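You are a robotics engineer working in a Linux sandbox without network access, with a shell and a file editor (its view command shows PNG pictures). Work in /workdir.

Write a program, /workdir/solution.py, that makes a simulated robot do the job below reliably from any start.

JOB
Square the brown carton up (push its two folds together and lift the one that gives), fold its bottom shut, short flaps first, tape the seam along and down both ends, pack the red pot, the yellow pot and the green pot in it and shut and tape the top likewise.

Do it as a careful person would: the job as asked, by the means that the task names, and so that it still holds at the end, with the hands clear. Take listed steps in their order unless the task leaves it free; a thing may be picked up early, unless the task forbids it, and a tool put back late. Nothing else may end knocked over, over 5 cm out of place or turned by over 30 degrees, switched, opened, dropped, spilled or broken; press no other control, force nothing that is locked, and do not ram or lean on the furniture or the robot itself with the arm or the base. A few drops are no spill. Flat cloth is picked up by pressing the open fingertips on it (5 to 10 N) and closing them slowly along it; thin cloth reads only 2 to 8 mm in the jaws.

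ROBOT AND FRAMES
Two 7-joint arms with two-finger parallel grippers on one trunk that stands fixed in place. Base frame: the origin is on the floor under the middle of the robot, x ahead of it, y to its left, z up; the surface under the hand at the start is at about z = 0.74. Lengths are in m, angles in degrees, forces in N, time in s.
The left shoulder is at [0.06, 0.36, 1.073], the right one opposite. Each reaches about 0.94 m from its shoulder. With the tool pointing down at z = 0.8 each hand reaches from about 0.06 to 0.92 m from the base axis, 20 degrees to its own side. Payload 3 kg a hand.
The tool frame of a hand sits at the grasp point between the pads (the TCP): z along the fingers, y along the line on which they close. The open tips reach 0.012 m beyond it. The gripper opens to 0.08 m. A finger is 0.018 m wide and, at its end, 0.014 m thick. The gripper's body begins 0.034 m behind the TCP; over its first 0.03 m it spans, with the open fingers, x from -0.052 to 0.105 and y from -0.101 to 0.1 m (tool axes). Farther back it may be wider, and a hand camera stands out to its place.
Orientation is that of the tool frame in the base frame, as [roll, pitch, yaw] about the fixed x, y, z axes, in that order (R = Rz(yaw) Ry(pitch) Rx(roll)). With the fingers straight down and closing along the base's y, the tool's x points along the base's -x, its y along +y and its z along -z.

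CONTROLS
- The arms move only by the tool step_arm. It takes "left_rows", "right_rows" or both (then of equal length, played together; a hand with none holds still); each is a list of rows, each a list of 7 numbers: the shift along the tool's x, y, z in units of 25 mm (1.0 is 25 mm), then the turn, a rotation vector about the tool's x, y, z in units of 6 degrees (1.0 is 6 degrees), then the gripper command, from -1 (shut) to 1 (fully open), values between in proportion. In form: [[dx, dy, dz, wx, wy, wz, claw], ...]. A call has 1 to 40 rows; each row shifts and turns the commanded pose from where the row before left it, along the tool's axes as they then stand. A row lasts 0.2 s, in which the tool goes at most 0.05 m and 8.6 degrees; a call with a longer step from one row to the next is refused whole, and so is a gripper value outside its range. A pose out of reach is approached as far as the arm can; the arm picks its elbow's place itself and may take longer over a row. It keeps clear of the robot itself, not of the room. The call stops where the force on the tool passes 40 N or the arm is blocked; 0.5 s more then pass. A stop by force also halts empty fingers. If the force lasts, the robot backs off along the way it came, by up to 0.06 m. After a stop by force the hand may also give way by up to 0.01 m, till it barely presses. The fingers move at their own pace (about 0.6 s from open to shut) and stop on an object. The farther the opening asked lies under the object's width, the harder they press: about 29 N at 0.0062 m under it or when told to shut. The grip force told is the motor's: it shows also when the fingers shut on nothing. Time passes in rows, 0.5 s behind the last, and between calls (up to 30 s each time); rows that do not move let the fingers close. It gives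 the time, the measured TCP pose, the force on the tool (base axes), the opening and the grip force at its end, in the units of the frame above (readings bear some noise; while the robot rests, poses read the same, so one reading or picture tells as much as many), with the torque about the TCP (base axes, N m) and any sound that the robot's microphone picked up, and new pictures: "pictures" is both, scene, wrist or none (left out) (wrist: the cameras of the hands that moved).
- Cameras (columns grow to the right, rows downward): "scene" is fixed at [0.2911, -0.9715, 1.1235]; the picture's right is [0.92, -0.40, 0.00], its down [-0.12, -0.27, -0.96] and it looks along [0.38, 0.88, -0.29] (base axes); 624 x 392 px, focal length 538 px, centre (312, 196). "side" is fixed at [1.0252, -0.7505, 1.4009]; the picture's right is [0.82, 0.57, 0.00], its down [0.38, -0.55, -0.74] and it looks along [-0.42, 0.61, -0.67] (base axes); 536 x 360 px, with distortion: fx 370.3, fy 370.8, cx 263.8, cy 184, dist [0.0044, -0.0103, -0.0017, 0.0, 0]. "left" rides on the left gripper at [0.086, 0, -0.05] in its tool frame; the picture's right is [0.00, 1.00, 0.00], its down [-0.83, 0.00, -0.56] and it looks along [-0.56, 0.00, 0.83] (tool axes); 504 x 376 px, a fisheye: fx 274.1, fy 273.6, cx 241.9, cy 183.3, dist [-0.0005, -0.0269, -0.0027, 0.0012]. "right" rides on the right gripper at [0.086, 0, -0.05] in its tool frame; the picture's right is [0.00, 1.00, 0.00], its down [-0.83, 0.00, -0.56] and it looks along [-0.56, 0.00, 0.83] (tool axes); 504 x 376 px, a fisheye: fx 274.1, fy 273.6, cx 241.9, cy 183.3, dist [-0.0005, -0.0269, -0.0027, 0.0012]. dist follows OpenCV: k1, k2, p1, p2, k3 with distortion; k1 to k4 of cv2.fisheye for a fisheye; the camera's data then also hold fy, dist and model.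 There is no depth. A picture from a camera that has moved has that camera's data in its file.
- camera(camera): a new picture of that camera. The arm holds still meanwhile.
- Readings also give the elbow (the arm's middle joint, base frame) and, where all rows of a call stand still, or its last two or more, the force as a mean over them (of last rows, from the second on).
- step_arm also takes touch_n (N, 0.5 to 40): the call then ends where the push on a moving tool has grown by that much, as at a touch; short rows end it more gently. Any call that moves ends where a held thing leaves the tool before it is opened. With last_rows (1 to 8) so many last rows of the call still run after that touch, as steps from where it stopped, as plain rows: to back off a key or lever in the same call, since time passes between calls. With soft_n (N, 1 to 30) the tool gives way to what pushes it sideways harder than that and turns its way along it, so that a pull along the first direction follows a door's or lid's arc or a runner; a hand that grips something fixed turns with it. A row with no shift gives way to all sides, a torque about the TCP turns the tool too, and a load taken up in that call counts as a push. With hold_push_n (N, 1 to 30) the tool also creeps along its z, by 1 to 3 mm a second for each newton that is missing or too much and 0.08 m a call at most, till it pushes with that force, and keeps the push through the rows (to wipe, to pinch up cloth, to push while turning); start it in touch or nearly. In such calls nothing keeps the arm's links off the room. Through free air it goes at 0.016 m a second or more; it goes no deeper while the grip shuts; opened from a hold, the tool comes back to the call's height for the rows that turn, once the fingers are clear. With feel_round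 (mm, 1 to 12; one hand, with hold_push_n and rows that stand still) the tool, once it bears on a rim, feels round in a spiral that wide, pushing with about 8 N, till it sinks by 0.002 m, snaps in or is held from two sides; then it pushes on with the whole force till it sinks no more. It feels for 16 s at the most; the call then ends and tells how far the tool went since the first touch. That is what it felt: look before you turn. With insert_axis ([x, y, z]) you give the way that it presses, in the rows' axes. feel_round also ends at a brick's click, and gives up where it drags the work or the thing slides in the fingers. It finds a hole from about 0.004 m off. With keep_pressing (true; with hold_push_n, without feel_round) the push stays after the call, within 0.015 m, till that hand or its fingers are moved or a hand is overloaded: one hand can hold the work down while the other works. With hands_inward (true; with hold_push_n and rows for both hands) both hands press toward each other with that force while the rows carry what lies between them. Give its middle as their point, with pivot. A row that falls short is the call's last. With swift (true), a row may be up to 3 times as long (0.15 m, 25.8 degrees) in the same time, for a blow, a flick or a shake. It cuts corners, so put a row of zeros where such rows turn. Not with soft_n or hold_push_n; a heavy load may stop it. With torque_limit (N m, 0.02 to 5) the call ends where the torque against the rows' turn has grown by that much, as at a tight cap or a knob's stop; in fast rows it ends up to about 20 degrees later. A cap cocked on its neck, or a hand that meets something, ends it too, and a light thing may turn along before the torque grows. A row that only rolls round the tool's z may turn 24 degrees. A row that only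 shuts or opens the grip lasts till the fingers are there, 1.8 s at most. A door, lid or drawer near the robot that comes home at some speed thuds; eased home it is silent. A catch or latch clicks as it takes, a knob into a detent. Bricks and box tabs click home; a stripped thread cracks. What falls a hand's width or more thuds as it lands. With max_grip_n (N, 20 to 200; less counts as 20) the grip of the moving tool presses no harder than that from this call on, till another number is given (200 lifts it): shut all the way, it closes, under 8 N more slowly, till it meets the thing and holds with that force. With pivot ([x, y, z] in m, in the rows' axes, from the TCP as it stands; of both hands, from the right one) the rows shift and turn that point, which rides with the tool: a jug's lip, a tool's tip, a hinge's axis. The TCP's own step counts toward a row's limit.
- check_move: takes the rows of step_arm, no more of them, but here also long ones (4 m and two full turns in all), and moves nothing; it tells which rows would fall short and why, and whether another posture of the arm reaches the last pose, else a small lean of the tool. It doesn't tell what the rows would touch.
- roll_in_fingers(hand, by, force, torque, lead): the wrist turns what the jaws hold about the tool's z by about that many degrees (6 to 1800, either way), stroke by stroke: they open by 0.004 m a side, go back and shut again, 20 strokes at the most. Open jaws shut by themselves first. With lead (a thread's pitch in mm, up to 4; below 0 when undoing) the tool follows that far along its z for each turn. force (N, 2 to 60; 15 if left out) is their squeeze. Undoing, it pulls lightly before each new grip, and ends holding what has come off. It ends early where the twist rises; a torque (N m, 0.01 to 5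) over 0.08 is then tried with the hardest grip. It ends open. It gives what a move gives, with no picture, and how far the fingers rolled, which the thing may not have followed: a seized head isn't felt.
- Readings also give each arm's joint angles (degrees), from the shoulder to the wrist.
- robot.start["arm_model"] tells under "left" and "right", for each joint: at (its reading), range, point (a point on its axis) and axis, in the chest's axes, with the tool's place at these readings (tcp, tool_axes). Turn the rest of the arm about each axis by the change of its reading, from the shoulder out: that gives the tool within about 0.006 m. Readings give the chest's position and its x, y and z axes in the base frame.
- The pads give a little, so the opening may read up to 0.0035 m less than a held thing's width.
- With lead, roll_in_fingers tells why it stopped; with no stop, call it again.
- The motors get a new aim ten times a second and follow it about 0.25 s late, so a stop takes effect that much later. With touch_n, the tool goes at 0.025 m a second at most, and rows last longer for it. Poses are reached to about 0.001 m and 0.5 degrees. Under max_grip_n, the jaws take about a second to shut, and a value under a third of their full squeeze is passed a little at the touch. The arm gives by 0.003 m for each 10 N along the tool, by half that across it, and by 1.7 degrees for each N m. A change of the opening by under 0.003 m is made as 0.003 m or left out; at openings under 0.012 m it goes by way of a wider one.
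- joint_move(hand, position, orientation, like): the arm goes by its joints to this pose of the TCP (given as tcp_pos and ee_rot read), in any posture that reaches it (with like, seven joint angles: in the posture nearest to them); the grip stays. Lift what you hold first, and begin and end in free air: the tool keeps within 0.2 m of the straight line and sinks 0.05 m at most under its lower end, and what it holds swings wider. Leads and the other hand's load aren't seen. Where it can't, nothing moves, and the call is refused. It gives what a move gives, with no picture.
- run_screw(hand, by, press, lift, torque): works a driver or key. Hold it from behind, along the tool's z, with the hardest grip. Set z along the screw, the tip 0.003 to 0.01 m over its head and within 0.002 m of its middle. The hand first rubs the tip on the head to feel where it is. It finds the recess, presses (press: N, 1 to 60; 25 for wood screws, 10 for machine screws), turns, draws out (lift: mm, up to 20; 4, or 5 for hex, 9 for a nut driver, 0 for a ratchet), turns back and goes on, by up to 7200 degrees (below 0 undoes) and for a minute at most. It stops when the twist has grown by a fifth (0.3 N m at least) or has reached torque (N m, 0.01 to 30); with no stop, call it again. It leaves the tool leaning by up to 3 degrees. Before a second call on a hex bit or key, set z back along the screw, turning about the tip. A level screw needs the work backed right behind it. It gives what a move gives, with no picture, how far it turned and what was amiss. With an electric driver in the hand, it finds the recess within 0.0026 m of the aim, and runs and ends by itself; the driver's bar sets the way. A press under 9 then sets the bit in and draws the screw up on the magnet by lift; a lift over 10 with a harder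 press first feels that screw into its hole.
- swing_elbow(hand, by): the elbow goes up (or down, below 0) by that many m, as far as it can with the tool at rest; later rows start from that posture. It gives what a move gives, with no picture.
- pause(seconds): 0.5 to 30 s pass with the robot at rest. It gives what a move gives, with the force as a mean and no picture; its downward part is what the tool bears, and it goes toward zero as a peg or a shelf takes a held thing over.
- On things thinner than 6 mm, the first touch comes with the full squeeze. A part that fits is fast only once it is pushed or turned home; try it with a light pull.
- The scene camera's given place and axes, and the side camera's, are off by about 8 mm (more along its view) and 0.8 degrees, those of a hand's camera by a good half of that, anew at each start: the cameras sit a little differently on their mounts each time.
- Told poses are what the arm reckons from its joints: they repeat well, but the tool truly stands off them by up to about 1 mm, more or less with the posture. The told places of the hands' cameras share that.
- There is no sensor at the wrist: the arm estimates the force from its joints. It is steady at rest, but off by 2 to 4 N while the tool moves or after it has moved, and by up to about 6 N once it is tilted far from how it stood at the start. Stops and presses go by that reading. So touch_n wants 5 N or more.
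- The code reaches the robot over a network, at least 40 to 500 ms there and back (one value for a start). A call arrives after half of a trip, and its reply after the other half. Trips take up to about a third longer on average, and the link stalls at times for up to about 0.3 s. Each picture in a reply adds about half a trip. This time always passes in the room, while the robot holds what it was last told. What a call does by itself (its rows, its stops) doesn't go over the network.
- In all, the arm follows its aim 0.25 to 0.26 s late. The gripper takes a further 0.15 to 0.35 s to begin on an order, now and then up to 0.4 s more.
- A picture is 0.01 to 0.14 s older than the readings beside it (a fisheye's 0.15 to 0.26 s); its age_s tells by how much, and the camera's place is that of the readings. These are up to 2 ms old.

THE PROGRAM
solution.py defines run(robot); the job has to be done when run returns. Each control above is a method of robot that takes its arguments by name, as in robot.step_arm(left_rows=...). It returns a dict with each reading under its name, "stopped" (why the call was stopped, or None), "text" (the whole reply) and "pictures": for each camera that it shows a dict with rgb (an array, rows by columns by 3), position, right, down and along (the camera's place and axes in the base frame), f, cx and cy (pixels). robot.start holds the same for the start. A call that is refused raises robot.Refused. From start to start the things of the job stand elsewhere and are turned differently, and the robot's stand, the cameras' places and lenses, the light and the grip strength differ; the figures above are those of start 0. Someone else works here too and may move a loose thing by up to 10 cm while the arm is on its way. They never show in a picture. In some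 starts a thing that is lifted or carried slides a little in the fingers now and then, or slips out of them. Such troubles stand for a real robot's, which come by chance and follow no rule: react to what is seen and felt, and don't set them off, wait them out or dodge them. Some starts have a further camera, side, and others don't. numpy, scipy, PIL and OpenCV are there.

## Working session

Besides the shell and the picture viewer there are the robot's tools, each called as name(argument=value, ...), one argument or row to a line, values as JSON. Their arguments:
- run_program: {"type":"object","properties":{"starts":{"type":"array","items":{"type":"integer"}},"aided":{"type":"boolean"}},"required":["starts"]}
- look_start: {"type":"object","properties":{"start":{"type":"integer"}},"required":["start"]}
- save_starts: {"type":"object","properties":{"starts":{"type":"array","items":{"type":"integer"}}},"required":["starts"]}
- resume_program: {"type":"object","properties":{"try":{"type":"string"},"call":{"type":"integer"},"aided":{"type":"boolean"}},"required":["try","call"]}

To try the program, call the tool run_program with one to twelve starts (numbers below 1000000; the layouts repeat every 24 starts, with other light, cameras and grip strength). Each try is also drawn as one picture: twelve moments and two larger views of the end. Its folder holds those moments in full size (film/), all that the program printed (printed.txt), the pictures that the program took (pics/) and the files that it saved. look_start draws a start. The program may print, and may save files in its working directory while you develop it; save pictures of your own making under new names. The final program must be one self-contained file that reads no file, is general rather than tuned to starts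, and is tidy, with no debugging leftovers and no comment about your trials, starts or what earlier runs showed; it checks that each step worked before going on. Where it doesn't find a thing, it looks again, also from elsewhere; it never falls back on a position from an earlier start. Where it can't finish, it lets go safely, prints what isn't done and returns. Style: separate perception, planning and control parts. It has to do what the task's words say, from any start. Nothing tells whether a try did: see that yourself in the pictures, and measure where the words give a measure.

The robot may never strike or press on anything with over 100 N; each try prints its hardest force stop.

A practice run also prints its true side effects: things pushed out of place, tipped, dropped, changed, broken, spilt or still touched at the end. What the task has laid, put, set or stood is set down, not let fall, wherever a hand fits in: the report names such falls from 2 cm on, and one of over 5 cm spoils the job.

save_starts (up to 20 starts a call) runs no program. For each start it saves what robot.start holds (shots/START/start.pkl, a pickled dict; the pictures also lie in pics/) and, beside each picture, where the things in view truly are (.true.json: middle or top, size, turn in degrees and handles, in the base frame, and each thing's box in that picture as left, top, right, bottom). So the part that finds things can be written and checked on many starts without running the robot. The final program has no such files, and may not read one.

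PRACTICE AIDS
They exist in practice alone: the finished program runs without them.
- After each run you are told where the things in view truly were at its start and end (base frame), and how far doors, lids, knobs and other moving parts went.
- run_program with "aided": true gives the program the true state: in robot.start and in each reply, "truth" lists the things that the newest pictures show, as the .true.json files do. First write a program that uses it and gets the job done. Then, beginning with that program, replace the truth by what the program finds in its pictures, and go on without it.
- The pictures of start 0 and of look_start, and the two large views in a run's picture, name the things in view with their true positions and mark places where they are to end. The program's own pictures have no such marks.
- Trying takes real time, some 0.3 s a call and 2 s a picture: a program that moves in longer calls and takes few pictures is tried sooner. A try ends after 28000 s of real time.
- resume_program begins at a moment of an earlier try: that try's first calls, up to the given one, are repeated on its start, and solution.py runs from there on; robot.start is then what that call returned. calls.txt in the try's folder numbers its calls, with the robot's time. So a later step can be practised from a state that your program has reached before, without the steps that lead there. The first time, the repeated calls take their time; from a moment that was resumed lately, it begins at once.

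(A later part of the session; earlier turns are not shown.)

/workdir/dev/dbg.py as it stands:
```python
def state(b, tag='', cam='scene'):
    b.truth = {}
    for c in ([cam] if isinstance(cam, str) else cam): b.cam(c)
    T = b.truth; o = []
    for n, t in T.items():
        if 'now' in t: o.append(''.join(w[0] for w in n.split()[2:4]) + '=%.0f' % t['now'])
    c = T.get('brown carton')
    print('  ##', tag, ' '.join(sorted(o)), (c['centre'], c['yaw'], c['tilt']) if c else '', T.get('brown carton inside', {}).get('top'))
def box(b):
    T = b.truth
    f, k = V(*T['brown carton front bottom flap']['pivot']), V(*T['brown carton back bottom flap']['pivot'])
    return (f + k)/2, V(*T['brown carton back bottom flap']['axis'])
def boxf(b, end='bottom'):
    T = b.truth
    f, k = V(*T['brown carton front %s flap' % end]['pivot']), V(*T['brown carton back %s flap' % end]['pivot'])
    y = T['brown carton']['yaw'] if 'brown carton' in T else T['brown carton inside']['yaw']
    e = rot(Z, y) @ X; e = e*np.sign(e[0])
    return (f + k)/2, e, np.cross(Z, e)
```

```bash
cd /workdir; ls; ls dev data tools; cat mk.sh
```

```text
data
dev
mk.sh
pics
runs
shots
solution.py
start0
tools
v
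data:
survey0.pkl
survey1.pkl
survey10.pkl
survey11.pkl
survey12.pkl
survey14.pkl
survey15.pkl
survey16.pkl
survey17.pkl
survey18.pkl
survey19.pkl
survey2.pkl
survey20.pkl
survey21.pkl
survey23.pkl
survey3.pkl
survey4.pkl
survey5.pkl
survey6.pkl
survey7.pkl
survey8.pkl
survey9.pkl

dev:
base.py
cam.py
dbg.py
e1.py
e10.py
e11.py
e12.py
e13.py
e14.py
e15.py
e16.py
e17.py
e18.py
e19.py
e2.py
e20.py
e21.py
e22.py
e23.py
e24.py
e25.py
e26.py
e27.py
e28.py
e29.py
e3.py
e4.py
e5.py
e6.py
e7.py
e8.py
e9.py
kin.py
steps1.py

tools:
crop.py
lib.py
mont.py
summ.py
#!/bin/bash
cd /workdir; cat dev/base.py dev/kin.py dev/cam.py dev/dbg.py "$@" > solution.py
```

```bash
cd /workdir; cat dev/base.py dev/kin.py dev/cam.py dev/dbg.py
```

```text
import numpy as np, math, json, time
from scipy.spatial.transform import Rotation as Rot
import cv2

def V(*a): return np.array(a, float)
def unit(v):
    v = np.asarray(v, float); return v / np.linalg.norm(v)
def rot(axis, deg): return Rot.from_rotvec(unit(axis) * math.radians(deg)).as_matrix()
X, Y, Z = np.eye(3)
def frame(z, y=None, x=None):
    z = unit(z)
    if y is not None:
        y = unit(np.asarray(y, float) - z * np.dot(y, z)); x = np.cross(y, z)
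    else:
        x = unit(np.asarray(x, float) - z * np.dot(x, z)); y = np.cross(z, x)
    return np.column_stack([x, y, z])
DOWN = frame(-Z, y=Y)
np.set_printoptions(precision=4, suppress=True, linewidth=200)

class Bot:
    def __init__(s, robot):
        s.r = robot; s.last = robot.start; s.truth = {}
        s.note(robot.start)
        s.grip = {h: min(1, max(-1, s.last[h + '_opening'] / 0.04 - 1)) if s.last[h+'_finger_force'] < 5 else -1 for h in ('left', 'right')}
        s.cmd = {h: (s.pos(h), s.R(h)) for h in ('left', 'right')}; s.mem = {}
        import glob
        if s.last['clock'] > 0:
            key = s.key()
            for f in sorted(glob.glob('/workdir/runs/*/cmd.jsonl'), reverse=True):
                num = lambda t: np.array([float(x) for x in t.replace('[', ' ').replace(']', ' ').replace(',', ' ').split()])
                hit = [l for l in open(f) if (np.abs(num(l.split('|')[0]) - num(key)) < [1.2] + [0.001]*6).all()]
                if hit:
                    d = json.loads(hit[-1].split('|')[1]); s.grip = d['grip']; s.mem = d['mem']
                    s.cmd = {h: (np.array(v[0]), np.array(v[1])) for h, v in d['cmd'].items()}; break
            else: print('no cmd record', key)
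    def key(s): return '%.1f %s %s' % (s.last['clock'], s.last['left_tcp_pos'], s.last['right_tcp_pos'])
    def save(s):
        with open('cmd.jsonl', 'a') as f:
            f.write(s.key() + '|' + json.dumps({'grip': s.grip, 'mem': s.mem, 'cmd': {h: (v[0].tolist(), v[1].tolist()) for h, v in s.cmd.items()}}, default=lambda o: o.tolist()) + '\n')
    def cp(s, h): return s.cmd[h][0].copy()
    def cR(s, h): return s.cmd[h][1].copy()
    def note(s, rep):
        s.last = {**s.last, **rep}
        for t in rep.get('truth') or []: s.truth[t['name']] = t
        return rep
    def pos(s, h): return V(*s.last[h + '_tcp_pos'])
    def R(s, h): return Rot.from_euler('xyz', s.last[h + '_ee_rot'], degrees=True).as_matrix()
    def force(s, h): return V(*s.last[h + '_wrist_force'])
    def q(s, h): return V(*s.last[h + '_joint angles'])
    def rows(s, h, poses):
        p, R = s.cmd[h]; out = []
        for p1, R1, g in poses:
            d = R.T @ (p1 - p) / 0.025
            w = Rot.from_matrix(R.T @ R1).as_rotvec(degrees=True) / 6
            out.append([*map(float, d), *map(float, w), float(g)])
            p, R = p1, R1
        return out
    def path(s, ways, v=0.04, w=8.0):
        """ways: {hand: [(p,R,opening or None),...]} equal length"""
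        cur = {h: s.cmd[h] for h in ways}; out = {h: [] for h in ways}
        for i in range(len(next(iter(ways.values())))):
            n = 1; seg = {}
            for h in ways:
                wp = ways[h][i]
                p1 = cur[h][0] if wp[0] is None else np.asarray(wp[0], float)
                R1 = cur[h][1] if wp[1] is None else wp[1]
                if len(wp) > 2 and wp[2] is not None: s.grip[h] = wp[2] / 0.04 - 1
                rv = Rot.from_matrix(cur[h][1].T @ R1).as_rotvec()
                n = max(n, math.ceil(np.linalg.norm(p1 - cur[h][0]) / v - 1e-6), math.ceil(math.degrees(np.linalg.norm(rv)) / w - 1e-6))
                seg[h] = (p1, R1, rv)
            for h in ways:
                p1, R1, rv = seg[h]
                for k in range(1, n + 1):
                    out[h].append((cur[h][0] + (p1 - cur[h][0]) * k / n, cur[h][1] @ Rot.from_rotvec(rv * k / n).as_matrix(), s.grip[h]))
                cur[h] = (p1, R1)
        return out
    def play(s, poses, hold=0, **kw):
        for h in poses: poses[h] = poses[h] + [poses[h][-1]] * hold
        n = len(next(iter(poses.values()))); pics = kw.pop('pictures', None)
        for i in range(0, n, 40):
            a = {h + '_rows': s.rows(h, poses[h][i:i + 40]) for h in poses}
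            if pics and i + 40 >= n: a['pictures'] = pics
            rep = s.note(s.r.step_arm(**a, **kw))
            short = [k + ': ' + str(v) for k, v in rep.items() if 'out of reach' in k]
            for h in poses:
                s.cmd[h] = (s.pos(h), s.R(h)) if rep['stopped'] or short else poses[h][i:i + 40][-1][:2]
            s.save()
            if short: print('   SHORT:', short); break
            if rep['stopped']:
                print('   STOP:', rep['stopped'][:95], [(h, s.pos(h), s.q(h)) for h in poses]); break
        for h in ([] if getattr(s, 'quiet', 0) else poses):
            e = s.pos(h) - poses[h][-1][0]
            ea = np.linalg.norm(Rot.from_matrix(s.R(h).T @ poses[h][-1][1]).as_rotvec(degrees=True))
            print(f't={s.last["clock"]:.1f} {h[0]} at {s.pos(h)} err {e*1000} {ea:.1f}deg F {s.force(h)} open {s.last[h+"_opening"]} q {s.q(h)}')
        return rep
    def go(s, h, *wps, v=0.04, w=8.0, **kw):
        return s.play(s.path({h: list(wps)}, v, w), **kw)
    def go2(s, L, R, v=0.04, w=8.0, **kw):
        return s.play(s.path({'left': L, 'right': R}, v, w), **kw)
    def cam(s, c):
        p = s.note(s.r.camera(camera=c))['pictures'][c]; s.save(); return p
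    def wait(s, t): s.note(s.r.pause(seconds=t)); s.save()
    def lookat(s, h, target, eye, down):
        """put the hand camera at eye looking at target, picture-down about 'down'"""
        a = unit(np.asarray(target) - eye); d = unit(down - a * np.dot(down, a)); r = np.cross(d, a)
        Ct = np.column_stack([V(0, 1, 0), V(-0.8268, 0, -0.5624), V(-0.5624, 0, 0.8268)])
        R = np.column_stack([r, d, a]) @ Ct.T
        R = Rot.from_matrix(R).as_matrix()
        return eye - R @ V(0.086, 0, -0.05), R
def sind(x): return math.sin(math.radians(x))
def cosd(x): return math.cos(math.radians(x))
def jmove(b, h, p, R, like=None):
    kw = {} if like is None else {'like': [float(x) for x in like]}
    b.note(b.r.joint_move(hand=h, position=[float(x) for x in p], orientation=[float(x) for x in Rot.from_matrix(R).as_euler('xyz', degrees=True)], **kw))
    b.cmd[h] = (np.array(p, float), R); b.save(); print('jmove', h, b.pos(h), b.q(h), b.last['stopped'])
def gun_pose(P, pull, up, a):
    t = math.radians(a); u = -up*math.cos(t) + pull*math.sin(t); n = -pull*math.cos(t) - up*math.sin(t)
    return P - 0.182*u + 0.034*n, frame(-np.cross(u, n), y=n)
class Arm:
    def __init__(s, start, h):
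        m = start['arm_model'][h]
        C = np.array(start['chest axes'], float).T; c = V(*start['chest position'])
        s.at = np.array(m['at']); s.lo, s.hi = np.array(m['range'], float).T
        s.pt = np.array(m['point']) @ C.T + c
        s.ax = np.array([unit(a) for a in m['axis']]) @ C.T
        s.tcp = C @ V(*m['tcp']) + c
        s.Rt = Rot.from_matrix(C @ np.array(m['tool_axes']).T).as_matrix()
        s.K = [np.array([[0, -a[2], a[1]], [a[2], 0, -a[0]], [-a[1], a[0], 0]]) for a in s.ax]
        s.K2 = [k @ k for k in s.K]
    def chain(s, q):
        R = np.eye(3); t = np.zeros(3); pts = np.empty((7, 3)); axs = np.empty((7, 3))
        for i, a in enumerate(np.radians(q - s.at)):
            pts[i] = R @ s.pt[i] + t; axs[i] = R @ s.ax[i]
            R = R @ (np.eye(3) + math.sin(a) * s.K[i] + (1 - math.cos(a)) * s.K2[i])
            t = pts[i] - R @ s.pt[i]
        return R @ s.tcp + t, R @ s.Rt, pts, axs
    def fk(s, q): return s.chain(q)[:2]
    def ik(s, p, R, q0, iters=60, centre=0.0):
        q = np.array(q0, float); mid = (s.lo + s.hi) / 2; half = (s.hi - s.lo) / 2
        for it in range(iters):
            pp, RR, pts, axs = s.chain(q)
            e = np.r_[p - pp, 0.3 * Rot.from_matrix(R @ RR.T).as_rotvec()]
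            J = np.vstack([np.cross(axs, pp - pts).T, 0.3 * axs.T])
            Ji = J.T @ np.linalg.inv(J @ J.T + 1e-4 * np.eye(6))
            dq = Ji @ e
            if centre and it < iters - 8:
                dq += (np.eye(7) - Ji @ J) @ (-centre * ((q - mid) / half) ** 5)
            elif np.linalg.norm(e) < 1e-4: break
            q = np.clip(q + np.degrees(dq * min(1, 0.3 / (np.abs(dq).max() + 1e-9))), s.lo, s.hi)
        pp, RR = s.fk(q)
        return q, np.linalg.norm(np.r_[p - pp, 0.3 * Rot.from_matrix(R @ RR.T).as_rotvec()])
    def margin(s, q): return np.minimum(q - s.lo, s.hi - q).min()

def postures(A, p, R, q0):
    out = []
    for seed in [q0] + [V(q0[0], 20, 0, 110, a, 60, c) for a in (-90, 0, 90) for c in (-130, 40)]:
        q, e = A.ik(p, R, seed, centre=0.0 if seed is q0 else 0.3)
        if e > 1e-3 or any(np.abs(q - o).max() < 15 for o in out): continue
        out.append(q)
        for sg in (1, -1):
            c = q; d = None
            for _ in range(25):
                pp, RR, pts, axs = A.chain(c)
                n = np.linalg.svd(np.vstack([np.cross(axs, pp - pts).T, axs.T]))[2][-1]
                d = n*sg if d is None else n*np.sign(n @ d)
                c, e = A.ik(p, R, c + 12*d, iters=8)
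                if e > 1e-3 or A.margin(c) < 2: break
                out.append(c)
    return out
def post_gap(A, q, edge, wall):
    pts = A.chain(q)[2][[1, 2, 3, 4, 6]]
    P = np.vstack([np.linspace(a, c, 6) for a, c in zip(pts[:-1], pts[1:])])
    return np.hypot(np.maximum(edge - 0.06 - P[:, 0], 0), np.maximum(wall - 0.02 - P[:, 1], 0)).min() - 0.075
def best_posture(A, poses, q0, edge=0.43, wall=0.45):
    best = None
    for q in postures(A, *poses[0][:2], q0):
        c = q; sc = 1; prev = poses[0]
        for ps in poses:
            rv = Rot.from_matrix(prev[1].T @ ps[1]).as_rotvec()
            n = max(1, int(max(np.linalg.norm(ps[0] - prev[0])/0.06, np.linalg.norm(rv)/0.3)))
            for k in range(1, n + 1):
                c, e = A.ik(prev[0] + (ps[0] - prev[0])*k/n, prev[1] @ Rot.from_rotvec(rv*k/n).as_matrix(), c, iters=10)
                sc = min(sc, A.margin(c)/25, post_gap(A, c, edge, wall)/0.08, (c[5] - 5)/15, 1 - e/0.002)
            prev = ps
        sc -= 0.002*np.linalg.norm(q - q0)
        if best is None or sc > best[0]: best = (sc, q, c)
    return best
def enter(b, h, poses):
    A = Arm(b.r.start, h); t = time.time()
    sc, q, c = best_posture(A, poses, b.q(h)); print('posture', h, round(sc, 2), q.round(0), c.round(0), '%.1f s' % (time.time() - t))
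    jmove(b, h, *poses[0][:2], like=q)
class Cam:
    def __init__(s, d):
        s.rgb = d.get('rgb'); s.p = np.array(d['position'], float)
        s.R = np.array([d['right'], d['down'], d['along']], float)
        s.f = V(d['f'], d.get('fy', d['f'])); s.c = V(d['cx'], d['cy'])
        s.fish = d.get('model') == 'fisheye'
        s.k = np.array(d['dist'], float) if d.get('dist') is not None else np.zeros(5)
    def project(s, P):
        q = (np.asarray(P, float) - s.p) @ s.R.T
        if s.fish:
            r = np.hypot(q[..., 0], q[..., 1]) + 1e-12; t = np.arctan2(r, q[..., 2]); t2 = t * t
            k = s.k; td = t * (1 + t2 * (k[0] + t2 * (k[1] + t2 * (k[2] + t2 * k[3]))))
            xy = q[..., :2] * (td / r)[..., None]
        else:
            xy = q[..., :2] / q[..., 2:]; r2 = (xy ** 2).sum(-1); k = s.k; x, y = xy[..., 0], xy[..., 1]
            rad = 1 + r2 * (k[0] + r2 * (k[1] + r2 * k[4]))
            xy = np.stack([x * rad + 2 * k[2] * x * y + k[3] * (r2 + 2 * x * x), y * rad + k[2] * (r2 + 2 * y * y) + 2 * k[3] * x * y], -1)
        return xy * s.f + s.c
    def ray(s, uv):
        xy = (np.asarray(uv, float) - s.c) / s.f
        if s.fish:
            td = np.hypot(xy[..., 0], xy[..., 1]) + 1e-12; t = td.copy(); k = s.k
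            for _ in range(12):
                t2 = t * t; t = td / (1 + t2 * (k[0] + t2 * (k[1] + t2 * (k[2] + t2 * k[3]))))
            d = np.concatenate([xy * (np.sin(t) / td)[..., None], np.cos(t)[..., None]], -1)
        else:
            d = np.concatenate([xy, np.ones(xy.shape[:-1] + (1,))], -1); d /= np.linalg.norm(d, axis=-1, keepdims=True)
        return d @ s.R
    def on_plane(s, uv, p0, n=Z):
        d = s.ray(uv); return s.p + d * (np.dot(np.asarray(p0) - s.p, n) / (d @ n))[..., None]
    def ortho(s, o, ex, ey, nx, ny, res):
        g = np.asarray(o) + (np.arange(nx)[None, :, None] * np.asarray(ex) + np.arange(ny)[:, None, None] * np.asarray(ey)) * res
        uv = s.project(g).astype(np.float32)
        return cv2.remap(s.rgb, uv[..., 0], uv[..., 1], cv2.INTER_LINEAR)
def state(b, tag='', cam='scene'):
    b.truth = {}
    for c in ([cam] if isinstance(cam, str) else cam): b.cam(c)
    T = b.truth; o = []
    for n, t in T.items():
        if 'now' in t: o.append(''.join(w[0] for w in n.split()[2:4]) + '=%.0f' % t['now'])
    c = T.get('brown carton')
    print('  ##', tag, ' '.join(sorted(o)), (c['centre'], c['yaw'], c['tilt']) if c else '', T.get('brown carton inside', {}).get('top'))
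def box(b):
    T = b.truth
    f, k = V(*T['brown carton front bottom flap']['pivot']), V(*T['brown carton back bottom flap']['pivot'])
    return (f + k)/2, V(*T['brown carton back bottom flap']['axis'])
def boxf(b, end='bottom'):
    T = b.truth
    f, k = V(*T['brown carton front %s flap' % end]['pivot']), V(*T['brown carton back %s flap' % end]['pivot'])
    y = T['brown carton']['yaw'] if 'brown carton' in T else T['brown carton inside']['yaw']
    e = rot(Z, y) @ X; e = e*np.sign(e[0])
    return (f + k)/2, e, np.cross(Z, e)
```

```bash
cd /workdir; for f in e9 e13 steps1 e23; do echo "#### $f"; cat dev/$f.py; done
```

```text
#### e9
def run(robot):
    b = Bot(robot); b.quiet = True
    c = b.truth['brown carton']; C = V(*c['centre']); C[2] = 0.74
    a = rot(Z, c['yaw']) @ X
    gp = V(*b.truth['green pot']['centre']); to = V(0.5, 0.3, 0.76)
    b.go('left', (gp + 0.1*Z, DOWN), (gp + 0.005*Z, DOWN), hold=1); b.go('left', (None, None, 0), hold=4)
    b.go('left', (gp + 0.015*Z, DOWN), (to + 0.015*Z, DOWN), (to + 0.005*Z, DOWN), hold=1); b.go('left', (None, None, 0.08), hold=4); b.go('left', (to + 0.15*Z, DOWN))
    LF = C - 0.11*a + 0.003*Z; H = C + 0.11*a + 0.003*Z
    def left(t, sq, up=0):
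        R = frame(-Z*cosd(t) + a*sind(t), x=-a)
        return (LF + (sq - 0.002*sind(t)/sind(20))*a - 0.0015*Z + 0.018*sind(t)*Z + 0.009*R[:,0] - 0.012*R[:,2] + up*Z, R, 0.05)
    def side(th, sq, up=0):
        R = frame(-Z, x=a)
        P = H + 0.15*(a*cosd(th) + Z*max(0, sind(th) - 0.035))
        return (P + 0.009*a + 0.0105*Z - sq*a + up*Z, R, 0.05)
    def vee(th, psi, sq, dn=0, up=0):
        R = frame(-Z*cosd(psi) - a*sind(psi), y=-a)
        top = H + 0.15*(a*cosd(th) + Z*sind(th)) + 0.003*Z
        depth = 0.08*sind(psi)
        out = 0.003*sind(th) - depth*min(math.tan(math.radians(psi)), math.tan(math.radians(90 - th)))
        tip = top - depth*Z + out*a
        return (tip + 0.04*R[:,1] - 0.012*R[:,2] - sq*a + (up - dn)*Z, R, 0.08)
    def rep(tag): state(b, '%s F %s %s' % (tag, b.force('left'), b.force('right')))
    b.go2([left(0, -0.012, 0.05), left(0, -0.012)], [side(2, -0.012, up=0.05), side(2, -0.012)], hold=1, v=0.03)
    W = [(2, 0.0), (2, 0.015), (6, 0.015), (12, 0.014), (20, 0.008), (30, 0.005), (45, 0.004), (55, 0.003)]
    b.go2([left(0, sq) for th, sq in W], [side(th, sq) for th, sq in W], v=0.005, hold=1); rep('55')
    b.go('right', side(45, 0), side(30, 0), side(15, 0), side(15, -0.02), side(15, -0.02, 0.05), v=0.012); rep('rest')
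    b.go('right', vee(17, 15, -0.015, up=0.04), vee(17, 15, -0.015, up=0.004), hold=1); rep('vee')
    for W in [[(17, 0, 0.002, -0.004), (30, 0, 0.003, -0.002), (40, 5, 0.003, 0), (50, 12, 0.003, 0), (60, 20, 0.003, 0.001)], [(70, 20, 0.002, 0.003), (82, 20, 0.002, 0.006)]]:
        b.go2([left(t, sq) for th, t, sq, dn in W], [vee(th, 15, sq, dn) for th, t, sq, dn in W], v=0.008, w=3, hold=1)
        rep(W[-1])
    b.go('left', left(20, -0.01, 0.002), left(20, -0.03, 0.02), v=0.005); rep('left off')
    b.go('left', left(0, -0.06, 0.06), left(0, -0.2, 0.2), v=0.03)
    for W in [[90, 100], [110, 120], [130, 140]]:
        b.go('right', *[vee(th, 15, 0.001, 0.005) for th in W], v=0.008, w=3, hold=1); rep(W[-1])
    b.go('right', *[vee(th, 15, 0, 0.002) for th in (130, 120, 110, 100, 90, 80, 70)], vee(60, 15, -0.02, up=0.04), v=0.008, hold=1); rep('released')
#### e13
PSI = -25
E_ = rot(Z, PSI) @ X; L_ = np.cross(Z, E_)
def stand(b, M):
    c = b.truth['brown carton']; a = rot(Z, c['yaw']) @ X; d = np.cross(Z, a)
    F = V(*b.truth['brown carton back bottom flap']['centre']) - 0.020*d
    R0 = frame(d, x=a)
    b.go('right', (F - 0.05*d + 0.12*Z + 0.05*a, frame(d - Z, x=a), 0.05), (F - 0.06*d, R0), (F, R0), hold=1)
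    b.go('right', (None, None, 0), hold=4, max_grip_n=200)
    end = M - 0.017*E_ - 0.0745*L_; end[2] = 0.975
    goal = V(F[0] + 0.14, end[1], 0)
    W = []
    for p in range(0, 91, 10):
        q = F + (goal - F)*p/90; q[2] = 0.74 + 0.232*sind(p) + 0.15*cosd(p) + 0.025
        W.append((q, frame(d*cosd(p) - Z*sind(p), x=a)))
    b.go('right', *W, (end + 0.02*Z, frame(-Z, x=-E_)), (end, None), hold=1, v=0.03, w=6)
    b.go('right', (None, None, 0.03), hold=3); b.go('right', (b.cp('right') + 0.06*Z, None))

def shorts(b, M, zh, rep):
    def push(s, d, h, g, lean=12):
        R = frame(-Z*cosd(lean) + s*L_*sind(lean), x=-s*L_)
        return (V(M[0], M[1], zh + h + 0.009*sind(lean)) + s*E_*(0.1115 - d + 0.014 + g/2) - 0.012*R[:,2], R, g)
    def both(W, **kw): b.go2([push(-1, *w) for w in W], [push(1, *w) for w in W], **kw)
    b.go('right', push(1, -0.018, 0.11, 0.0))
    both([(-0.018, 0.11, 0.0), (-0.018, 0.05, 0.0)], v=0.03)
    for W in [[(0.0, 0.05, 0.016), (0.01, 0.048, 0.03), (0.02, 0.044, 0.05), (0.03, 0.035, 0.065)], [(0.038, 0.02, 0.08), (0.038, 0.002, 0.08)], [(0.038, -0.012, 0.08)], [(0.038, -0.024, 0.08)]]:
        both(W, v=0.005, hold=2); rep(W[-1])
    both([(0.038, 0.03, 0.08), (0.02, 0.11, 0.05)], v=0.01, hold=1); rep('released', ['scene', 'side'])

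def run(robot):
    b = Bot(robot)
    def rep(tag, c='scene'): state(b, '%s F %s %s' % (tag, b.force('left'), b.force('right')), c)
    rep('start', ['scene', 'side']); b.quiet = True
    M = V(0.63, -0.13, 0)
    stand(b, M); rep('stands', ['scene', 'side']); print(box(b))
    shorts(b, M, 0.913, rep); print(b.q('left'), b.q('right'))
#### steps1
def shorts(b, M, E_, L_, rep):
    def push(s, d, h, g, lean=12):
        R = frame(-Z*cosd(lean) + s*L_*sind(lean), x=-s*L_)
        return (M + (h - 0.004 + 0.009*sind(lean))*Z + s*E_*(0.1115 - d + 0.014 + g/2) - 0.012*R[:,2], R, g)
    def both(W, **kw): b.go2([push(-1, *w) for w in W], [push(1, *w) for w in W], **kw)
    for h, s in (('right', 1), ('left', -1)): enter(b, h, [push(s, -0.018, 0.13, 0.02), push(s, 0, 0.05, 0.02), push(s, 0.034, -0.037, 0.08)])
    both([(-0.018, 0.13, 0.02), (-0.018, 0.05, 0.02)], v=0.03)
    for W in [[(0.0, 0.05, 0.03), (0.01, 0.048, 0.045), (0.02, 0.044, 0.06), (0.03, 0.035, 0.08), (0.034, 0.02, 0.08), (0.034, 0.002, 0.08)], [(0.034, -0.037, 0.08)], [(0.026, -0.037, 0.08)]]:
        both(W, v=0.007, hold=1); rep(W[-1])
    both([(0.034, -0.035, 0.08), (0.034, 0.03, 0.08), (0.02, 0.13, 0.08)], v=0.015, hold=1); rep('released', ['scene', 'side'])

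def longs(b, M, E_, L_, rep, start):
    def push(s, ph, r=0.055, off=0.0, lean=35, up=0):
        R = frame(-Z*cosd(lean) - s*L_*sind(lean), x=s*L_)
        n = s*L_*cosd(ph) + Z*sind(ph); t = -s*L_*sind(ph) + Z*cosd(ph)
        if ph < 0:
            tip = M + s*0.077*L_ + 0.076*t + 0.0015*n + (0.009 + off)*s*L_ - (0.021 + 0.002)*Z
        else:
            tip = M + s*0.077*L_ + r*t + (0.0015 + off)*n + 0.009*R[:,0]*np.clip(np.dot(R[:,0], n)*8, -1, 1)
        return (tip - 0.012*R[:,2] + up*Z, R, 0.05)
    def both(W, **kw): b.go2([push(1, *w) for w in W], [push(-1, *w) for w in W], **kw)
    for h, s in (('left', 1), ('right', -1)): enter(b, h, [push(s, start, 0.055, 0.015, 0, 0.08), push(s, start, 0.055, 0, 0), push(s, 0, 0.055, 0, 0), push(s, 30), push(s, 90)])
    both([(start, 0.055, 0.015, 0, 0.08), (start, 0.055, 0.015, 0)], v=0.02)
    for W in [[(a, 0.055, 0, 0) for a in (start, -40, -25, -10)], [(0, 0.055, 0, 0), (10, 0.055, 0, 5), (20, 0.055, 0, 20), (30,)], [(45,), (60,), (75, 0.05), (90, 0.05)]]:
        both(W, v=0.008, w=4, hold=1); rep(W[-1])
    both([(75, 0.05), (60,), (45,), (30,), (15,), (15, 0.11, 0.02)], v=0.02, hold=1); rep('released', ['scene', 'side'])

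def tape(b, M, E_, L_, rep, gun):
    u = rot(Z, gun['yaw']) @ X; n = np.cross(Z, u); G = V(*gun['handles'][0]) + 0.052*u; Rg = frame(-Z, y=n)
    T = M + 0.0015*Z; W = 0.1135 + 0.012
    def gp(e, h, a): return gun_pose(T + e*E_ + h*Z, -E_, Z, a)
    pre = gun_pose(M + 0.15*E_ + 0.005*Z - 0.1*L_, -E_, Z, 0)
    enter(b, 'right', [(G + 0.2*Z, Rg), (G, Rg), (G + 0.25*Z, Rg), pre, gp(W, -0.055, 0), gp(W, 0.016, 0), gp(-0.1, 0, -15), gp(-W, 0.01, -60), gp(-W, -0.058, -60), gp(-W, -0.058, -35)])
    RL = frame(-Z, y=L_); H = M - 0.08*E_
    b.go('left', (H + 0.12*Z + 0.06*L_, None, 0.07))
    enter(b, 'left', [(H + 0.12*Z, RL), (H, RL)])
    b.go('left', (H + 0.06*Z, RL, 0.07), v=0.02); b.go('left', (H + 0.004*Z, RL), v=0.008, hold=1); rep('held')
    b.go('right', (G + 0.05*Z, Rg, 0.06), (G, Rg), hold=1); b.go('right', (None, None, 0), hold=4, max_grip_n=200)
    b.go('right', (G + 0.25*Z, Rg), v=0.03)
    b.go('right', pre, v=0.02, w=5); b.go('right', gp(W + 0.02, -0.055, 0), v=0.02, hold=1); rep('ready')
    b.go('right', gp(W - 0.009, -0.055, 0), v=0.004, hold=1); rep('wall')
    b.go('right', gp(W - 0.009, -0.002, 0), gp(W - 0.011, 0.008, 0), gp(W - 0.016, 0.017, 0), gp(0.098, 0.017, -5), gp(0.095, 0.006, -10), gp(0.05, 0.006, -10), v=0.005, hold=1); rep('top')
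    b.go('left', (b.cp('left') + 0.04*Z, None), (b.cp('left') + 0.08*Z + 0.15*L_, None), v=0.03)
    RL = frame(-Z*cosd(35) - L_*sind(35), x=L_)
    hold = T + 0.058*L_ + 0.02*E_ + 0.009*sind(35)*Z - 0.012*RL[:,2]
    enter(b, 'left', [(hold + 0.1*Z + 0.08*L_, RL), (hold, RL)])
    b.go('right', gp(0.0, 0.006, -10), gp(-0.05, 0.006, -10), gp(-0.103, 0.006, -15), v=0.015, hold=1)
    b.go('left', (hold + 0.015*Z, RL, 0.08), v=0.03); b.go('left', (hold - 0.01*Z, RL), v=0.005, hold=1); rep('left on')
    b.go('right', gp(-0.104, 0.015, -20), gp(-0.12, 0.015, -60), gp(-0.131, 0.008, -60), gp(-W - 0.006, -0.012, -60), gp(-W + 0.005, -0.014, -60), gp(-W + 0.005, -0.058, -60), v=0.005, w=6, hold=1); rep('down')
    for a in (-45, -35):
        b.go('right', gp(-W + 0.005 - max(0, 0.023*cosd(a) + 0.014*sind(a) - 0.012), -0.058, a), v=0.004, w=3, hold=1); rep(a)
    b.go('right', gp(-W - 0.04, -0.058, -35), v=0.008, hold=1); rep('away')
    b.go('left', (b.cp('left') + 0.1*Z + 0.1*L_, None))
    b.go('right', (b.cp('right') + 0.12*Z - 0.03*E_, None), (b.cp('right') + 0.12*Z - 0.25*L_ + 0.15*E_, None), (G + 0.2*Z, Rg), (G + 0.03*Z, Rg), v=0.03, w=6)
    b.go('right', (G, Rg), v=0.008, hold=1); b.go('right', (None, None, 0.06), hold=3); b.go('right', (G + 0.25*Z, Rg))
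#### e23
def flip(b, M, E_, L_, rep):
    RL = frame(-L_*cosd(8) - Z*sind(8), x=Z)
    def left(z, sq):
        return (V(M[0], M[1], z) + (0.078 - sq + 0.009*sind(8))*L_ - 0.012*RL[:,2] - 0.006*Z, RL, 0.0)
    def right(z, sq, th):
        x = rot(L_, th) @ -Z; t = 8*cosd(th)
        R = frame(L_*cosd(t) + x*sind(t), x=x)
        return (V(M[0], M[1], z) - (0.078 - sq + 0.009*abs(sind(t)))*L_ - 0.012*R[:,2] + 0.006*x*cosd(th), R, 0.08)
    z0, z1, z2 = 0.855, 0.915, 0.8035; sq = 0.008
    Lw = [left(z0 + 0.12, -0.05), left(z0, -0.02), left(z0, sq), left(z1, sq)] + [left(z1, sq)]*12 + [left(z2, sq)]
    Rw = [right(z0 + 0.12, -0.05, 0), right(z0, -0.02, 0), right(z0, sq, 0), right(z1, sq, 0)] + [right(z1, sq, th) for th in range(15, 181, 15)] + [right(z2, sq, 180)]
    enter(b, 'left', Lw); enter(b, 'right', Rw)
    b.go2(Lw[1:2], Rw[1:2], v=0.03, hold=1)
    b.go2(Lw[2:3], Rw[2:3], v=0.005, hold=1); rep('squeezed')
    b.go2(Lw[3:4], Rw[3:4], v=0.015, hold=1); rep('lifted')
    for i in range(4, 16, 3):
        b.go2(Lw[i:i+3], Rw[i:i+3], v=0.015, w=6, hold=1); rep(15*(i - 1))
    b.go2(Lw[16:], Rw[16:], v=0.01, hold=1); rep('down')
    b.go2([left(z2, -0.02), left(z2 + 0.16, -0.05)], [right(z2, -0.02, 180), right(z2 + 0.16, -0.05, 180)], v=0.015); rep('free', ['scene', 'side'])

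def run(robot):
    b = Bot(robot); b.quiet = True
    def rep(tag, c='scene'): state(b, '%s F %s %s' % (tag, b.force('left'), b.force('right')), c)
    rep('start', ['scene', 'side'])
    flip(b, *boxf(b), rep)
    for n, t in b.truth.items():
        if 'flap' in n: print(n, t['centre'], t['pivot'], t['now'])
```

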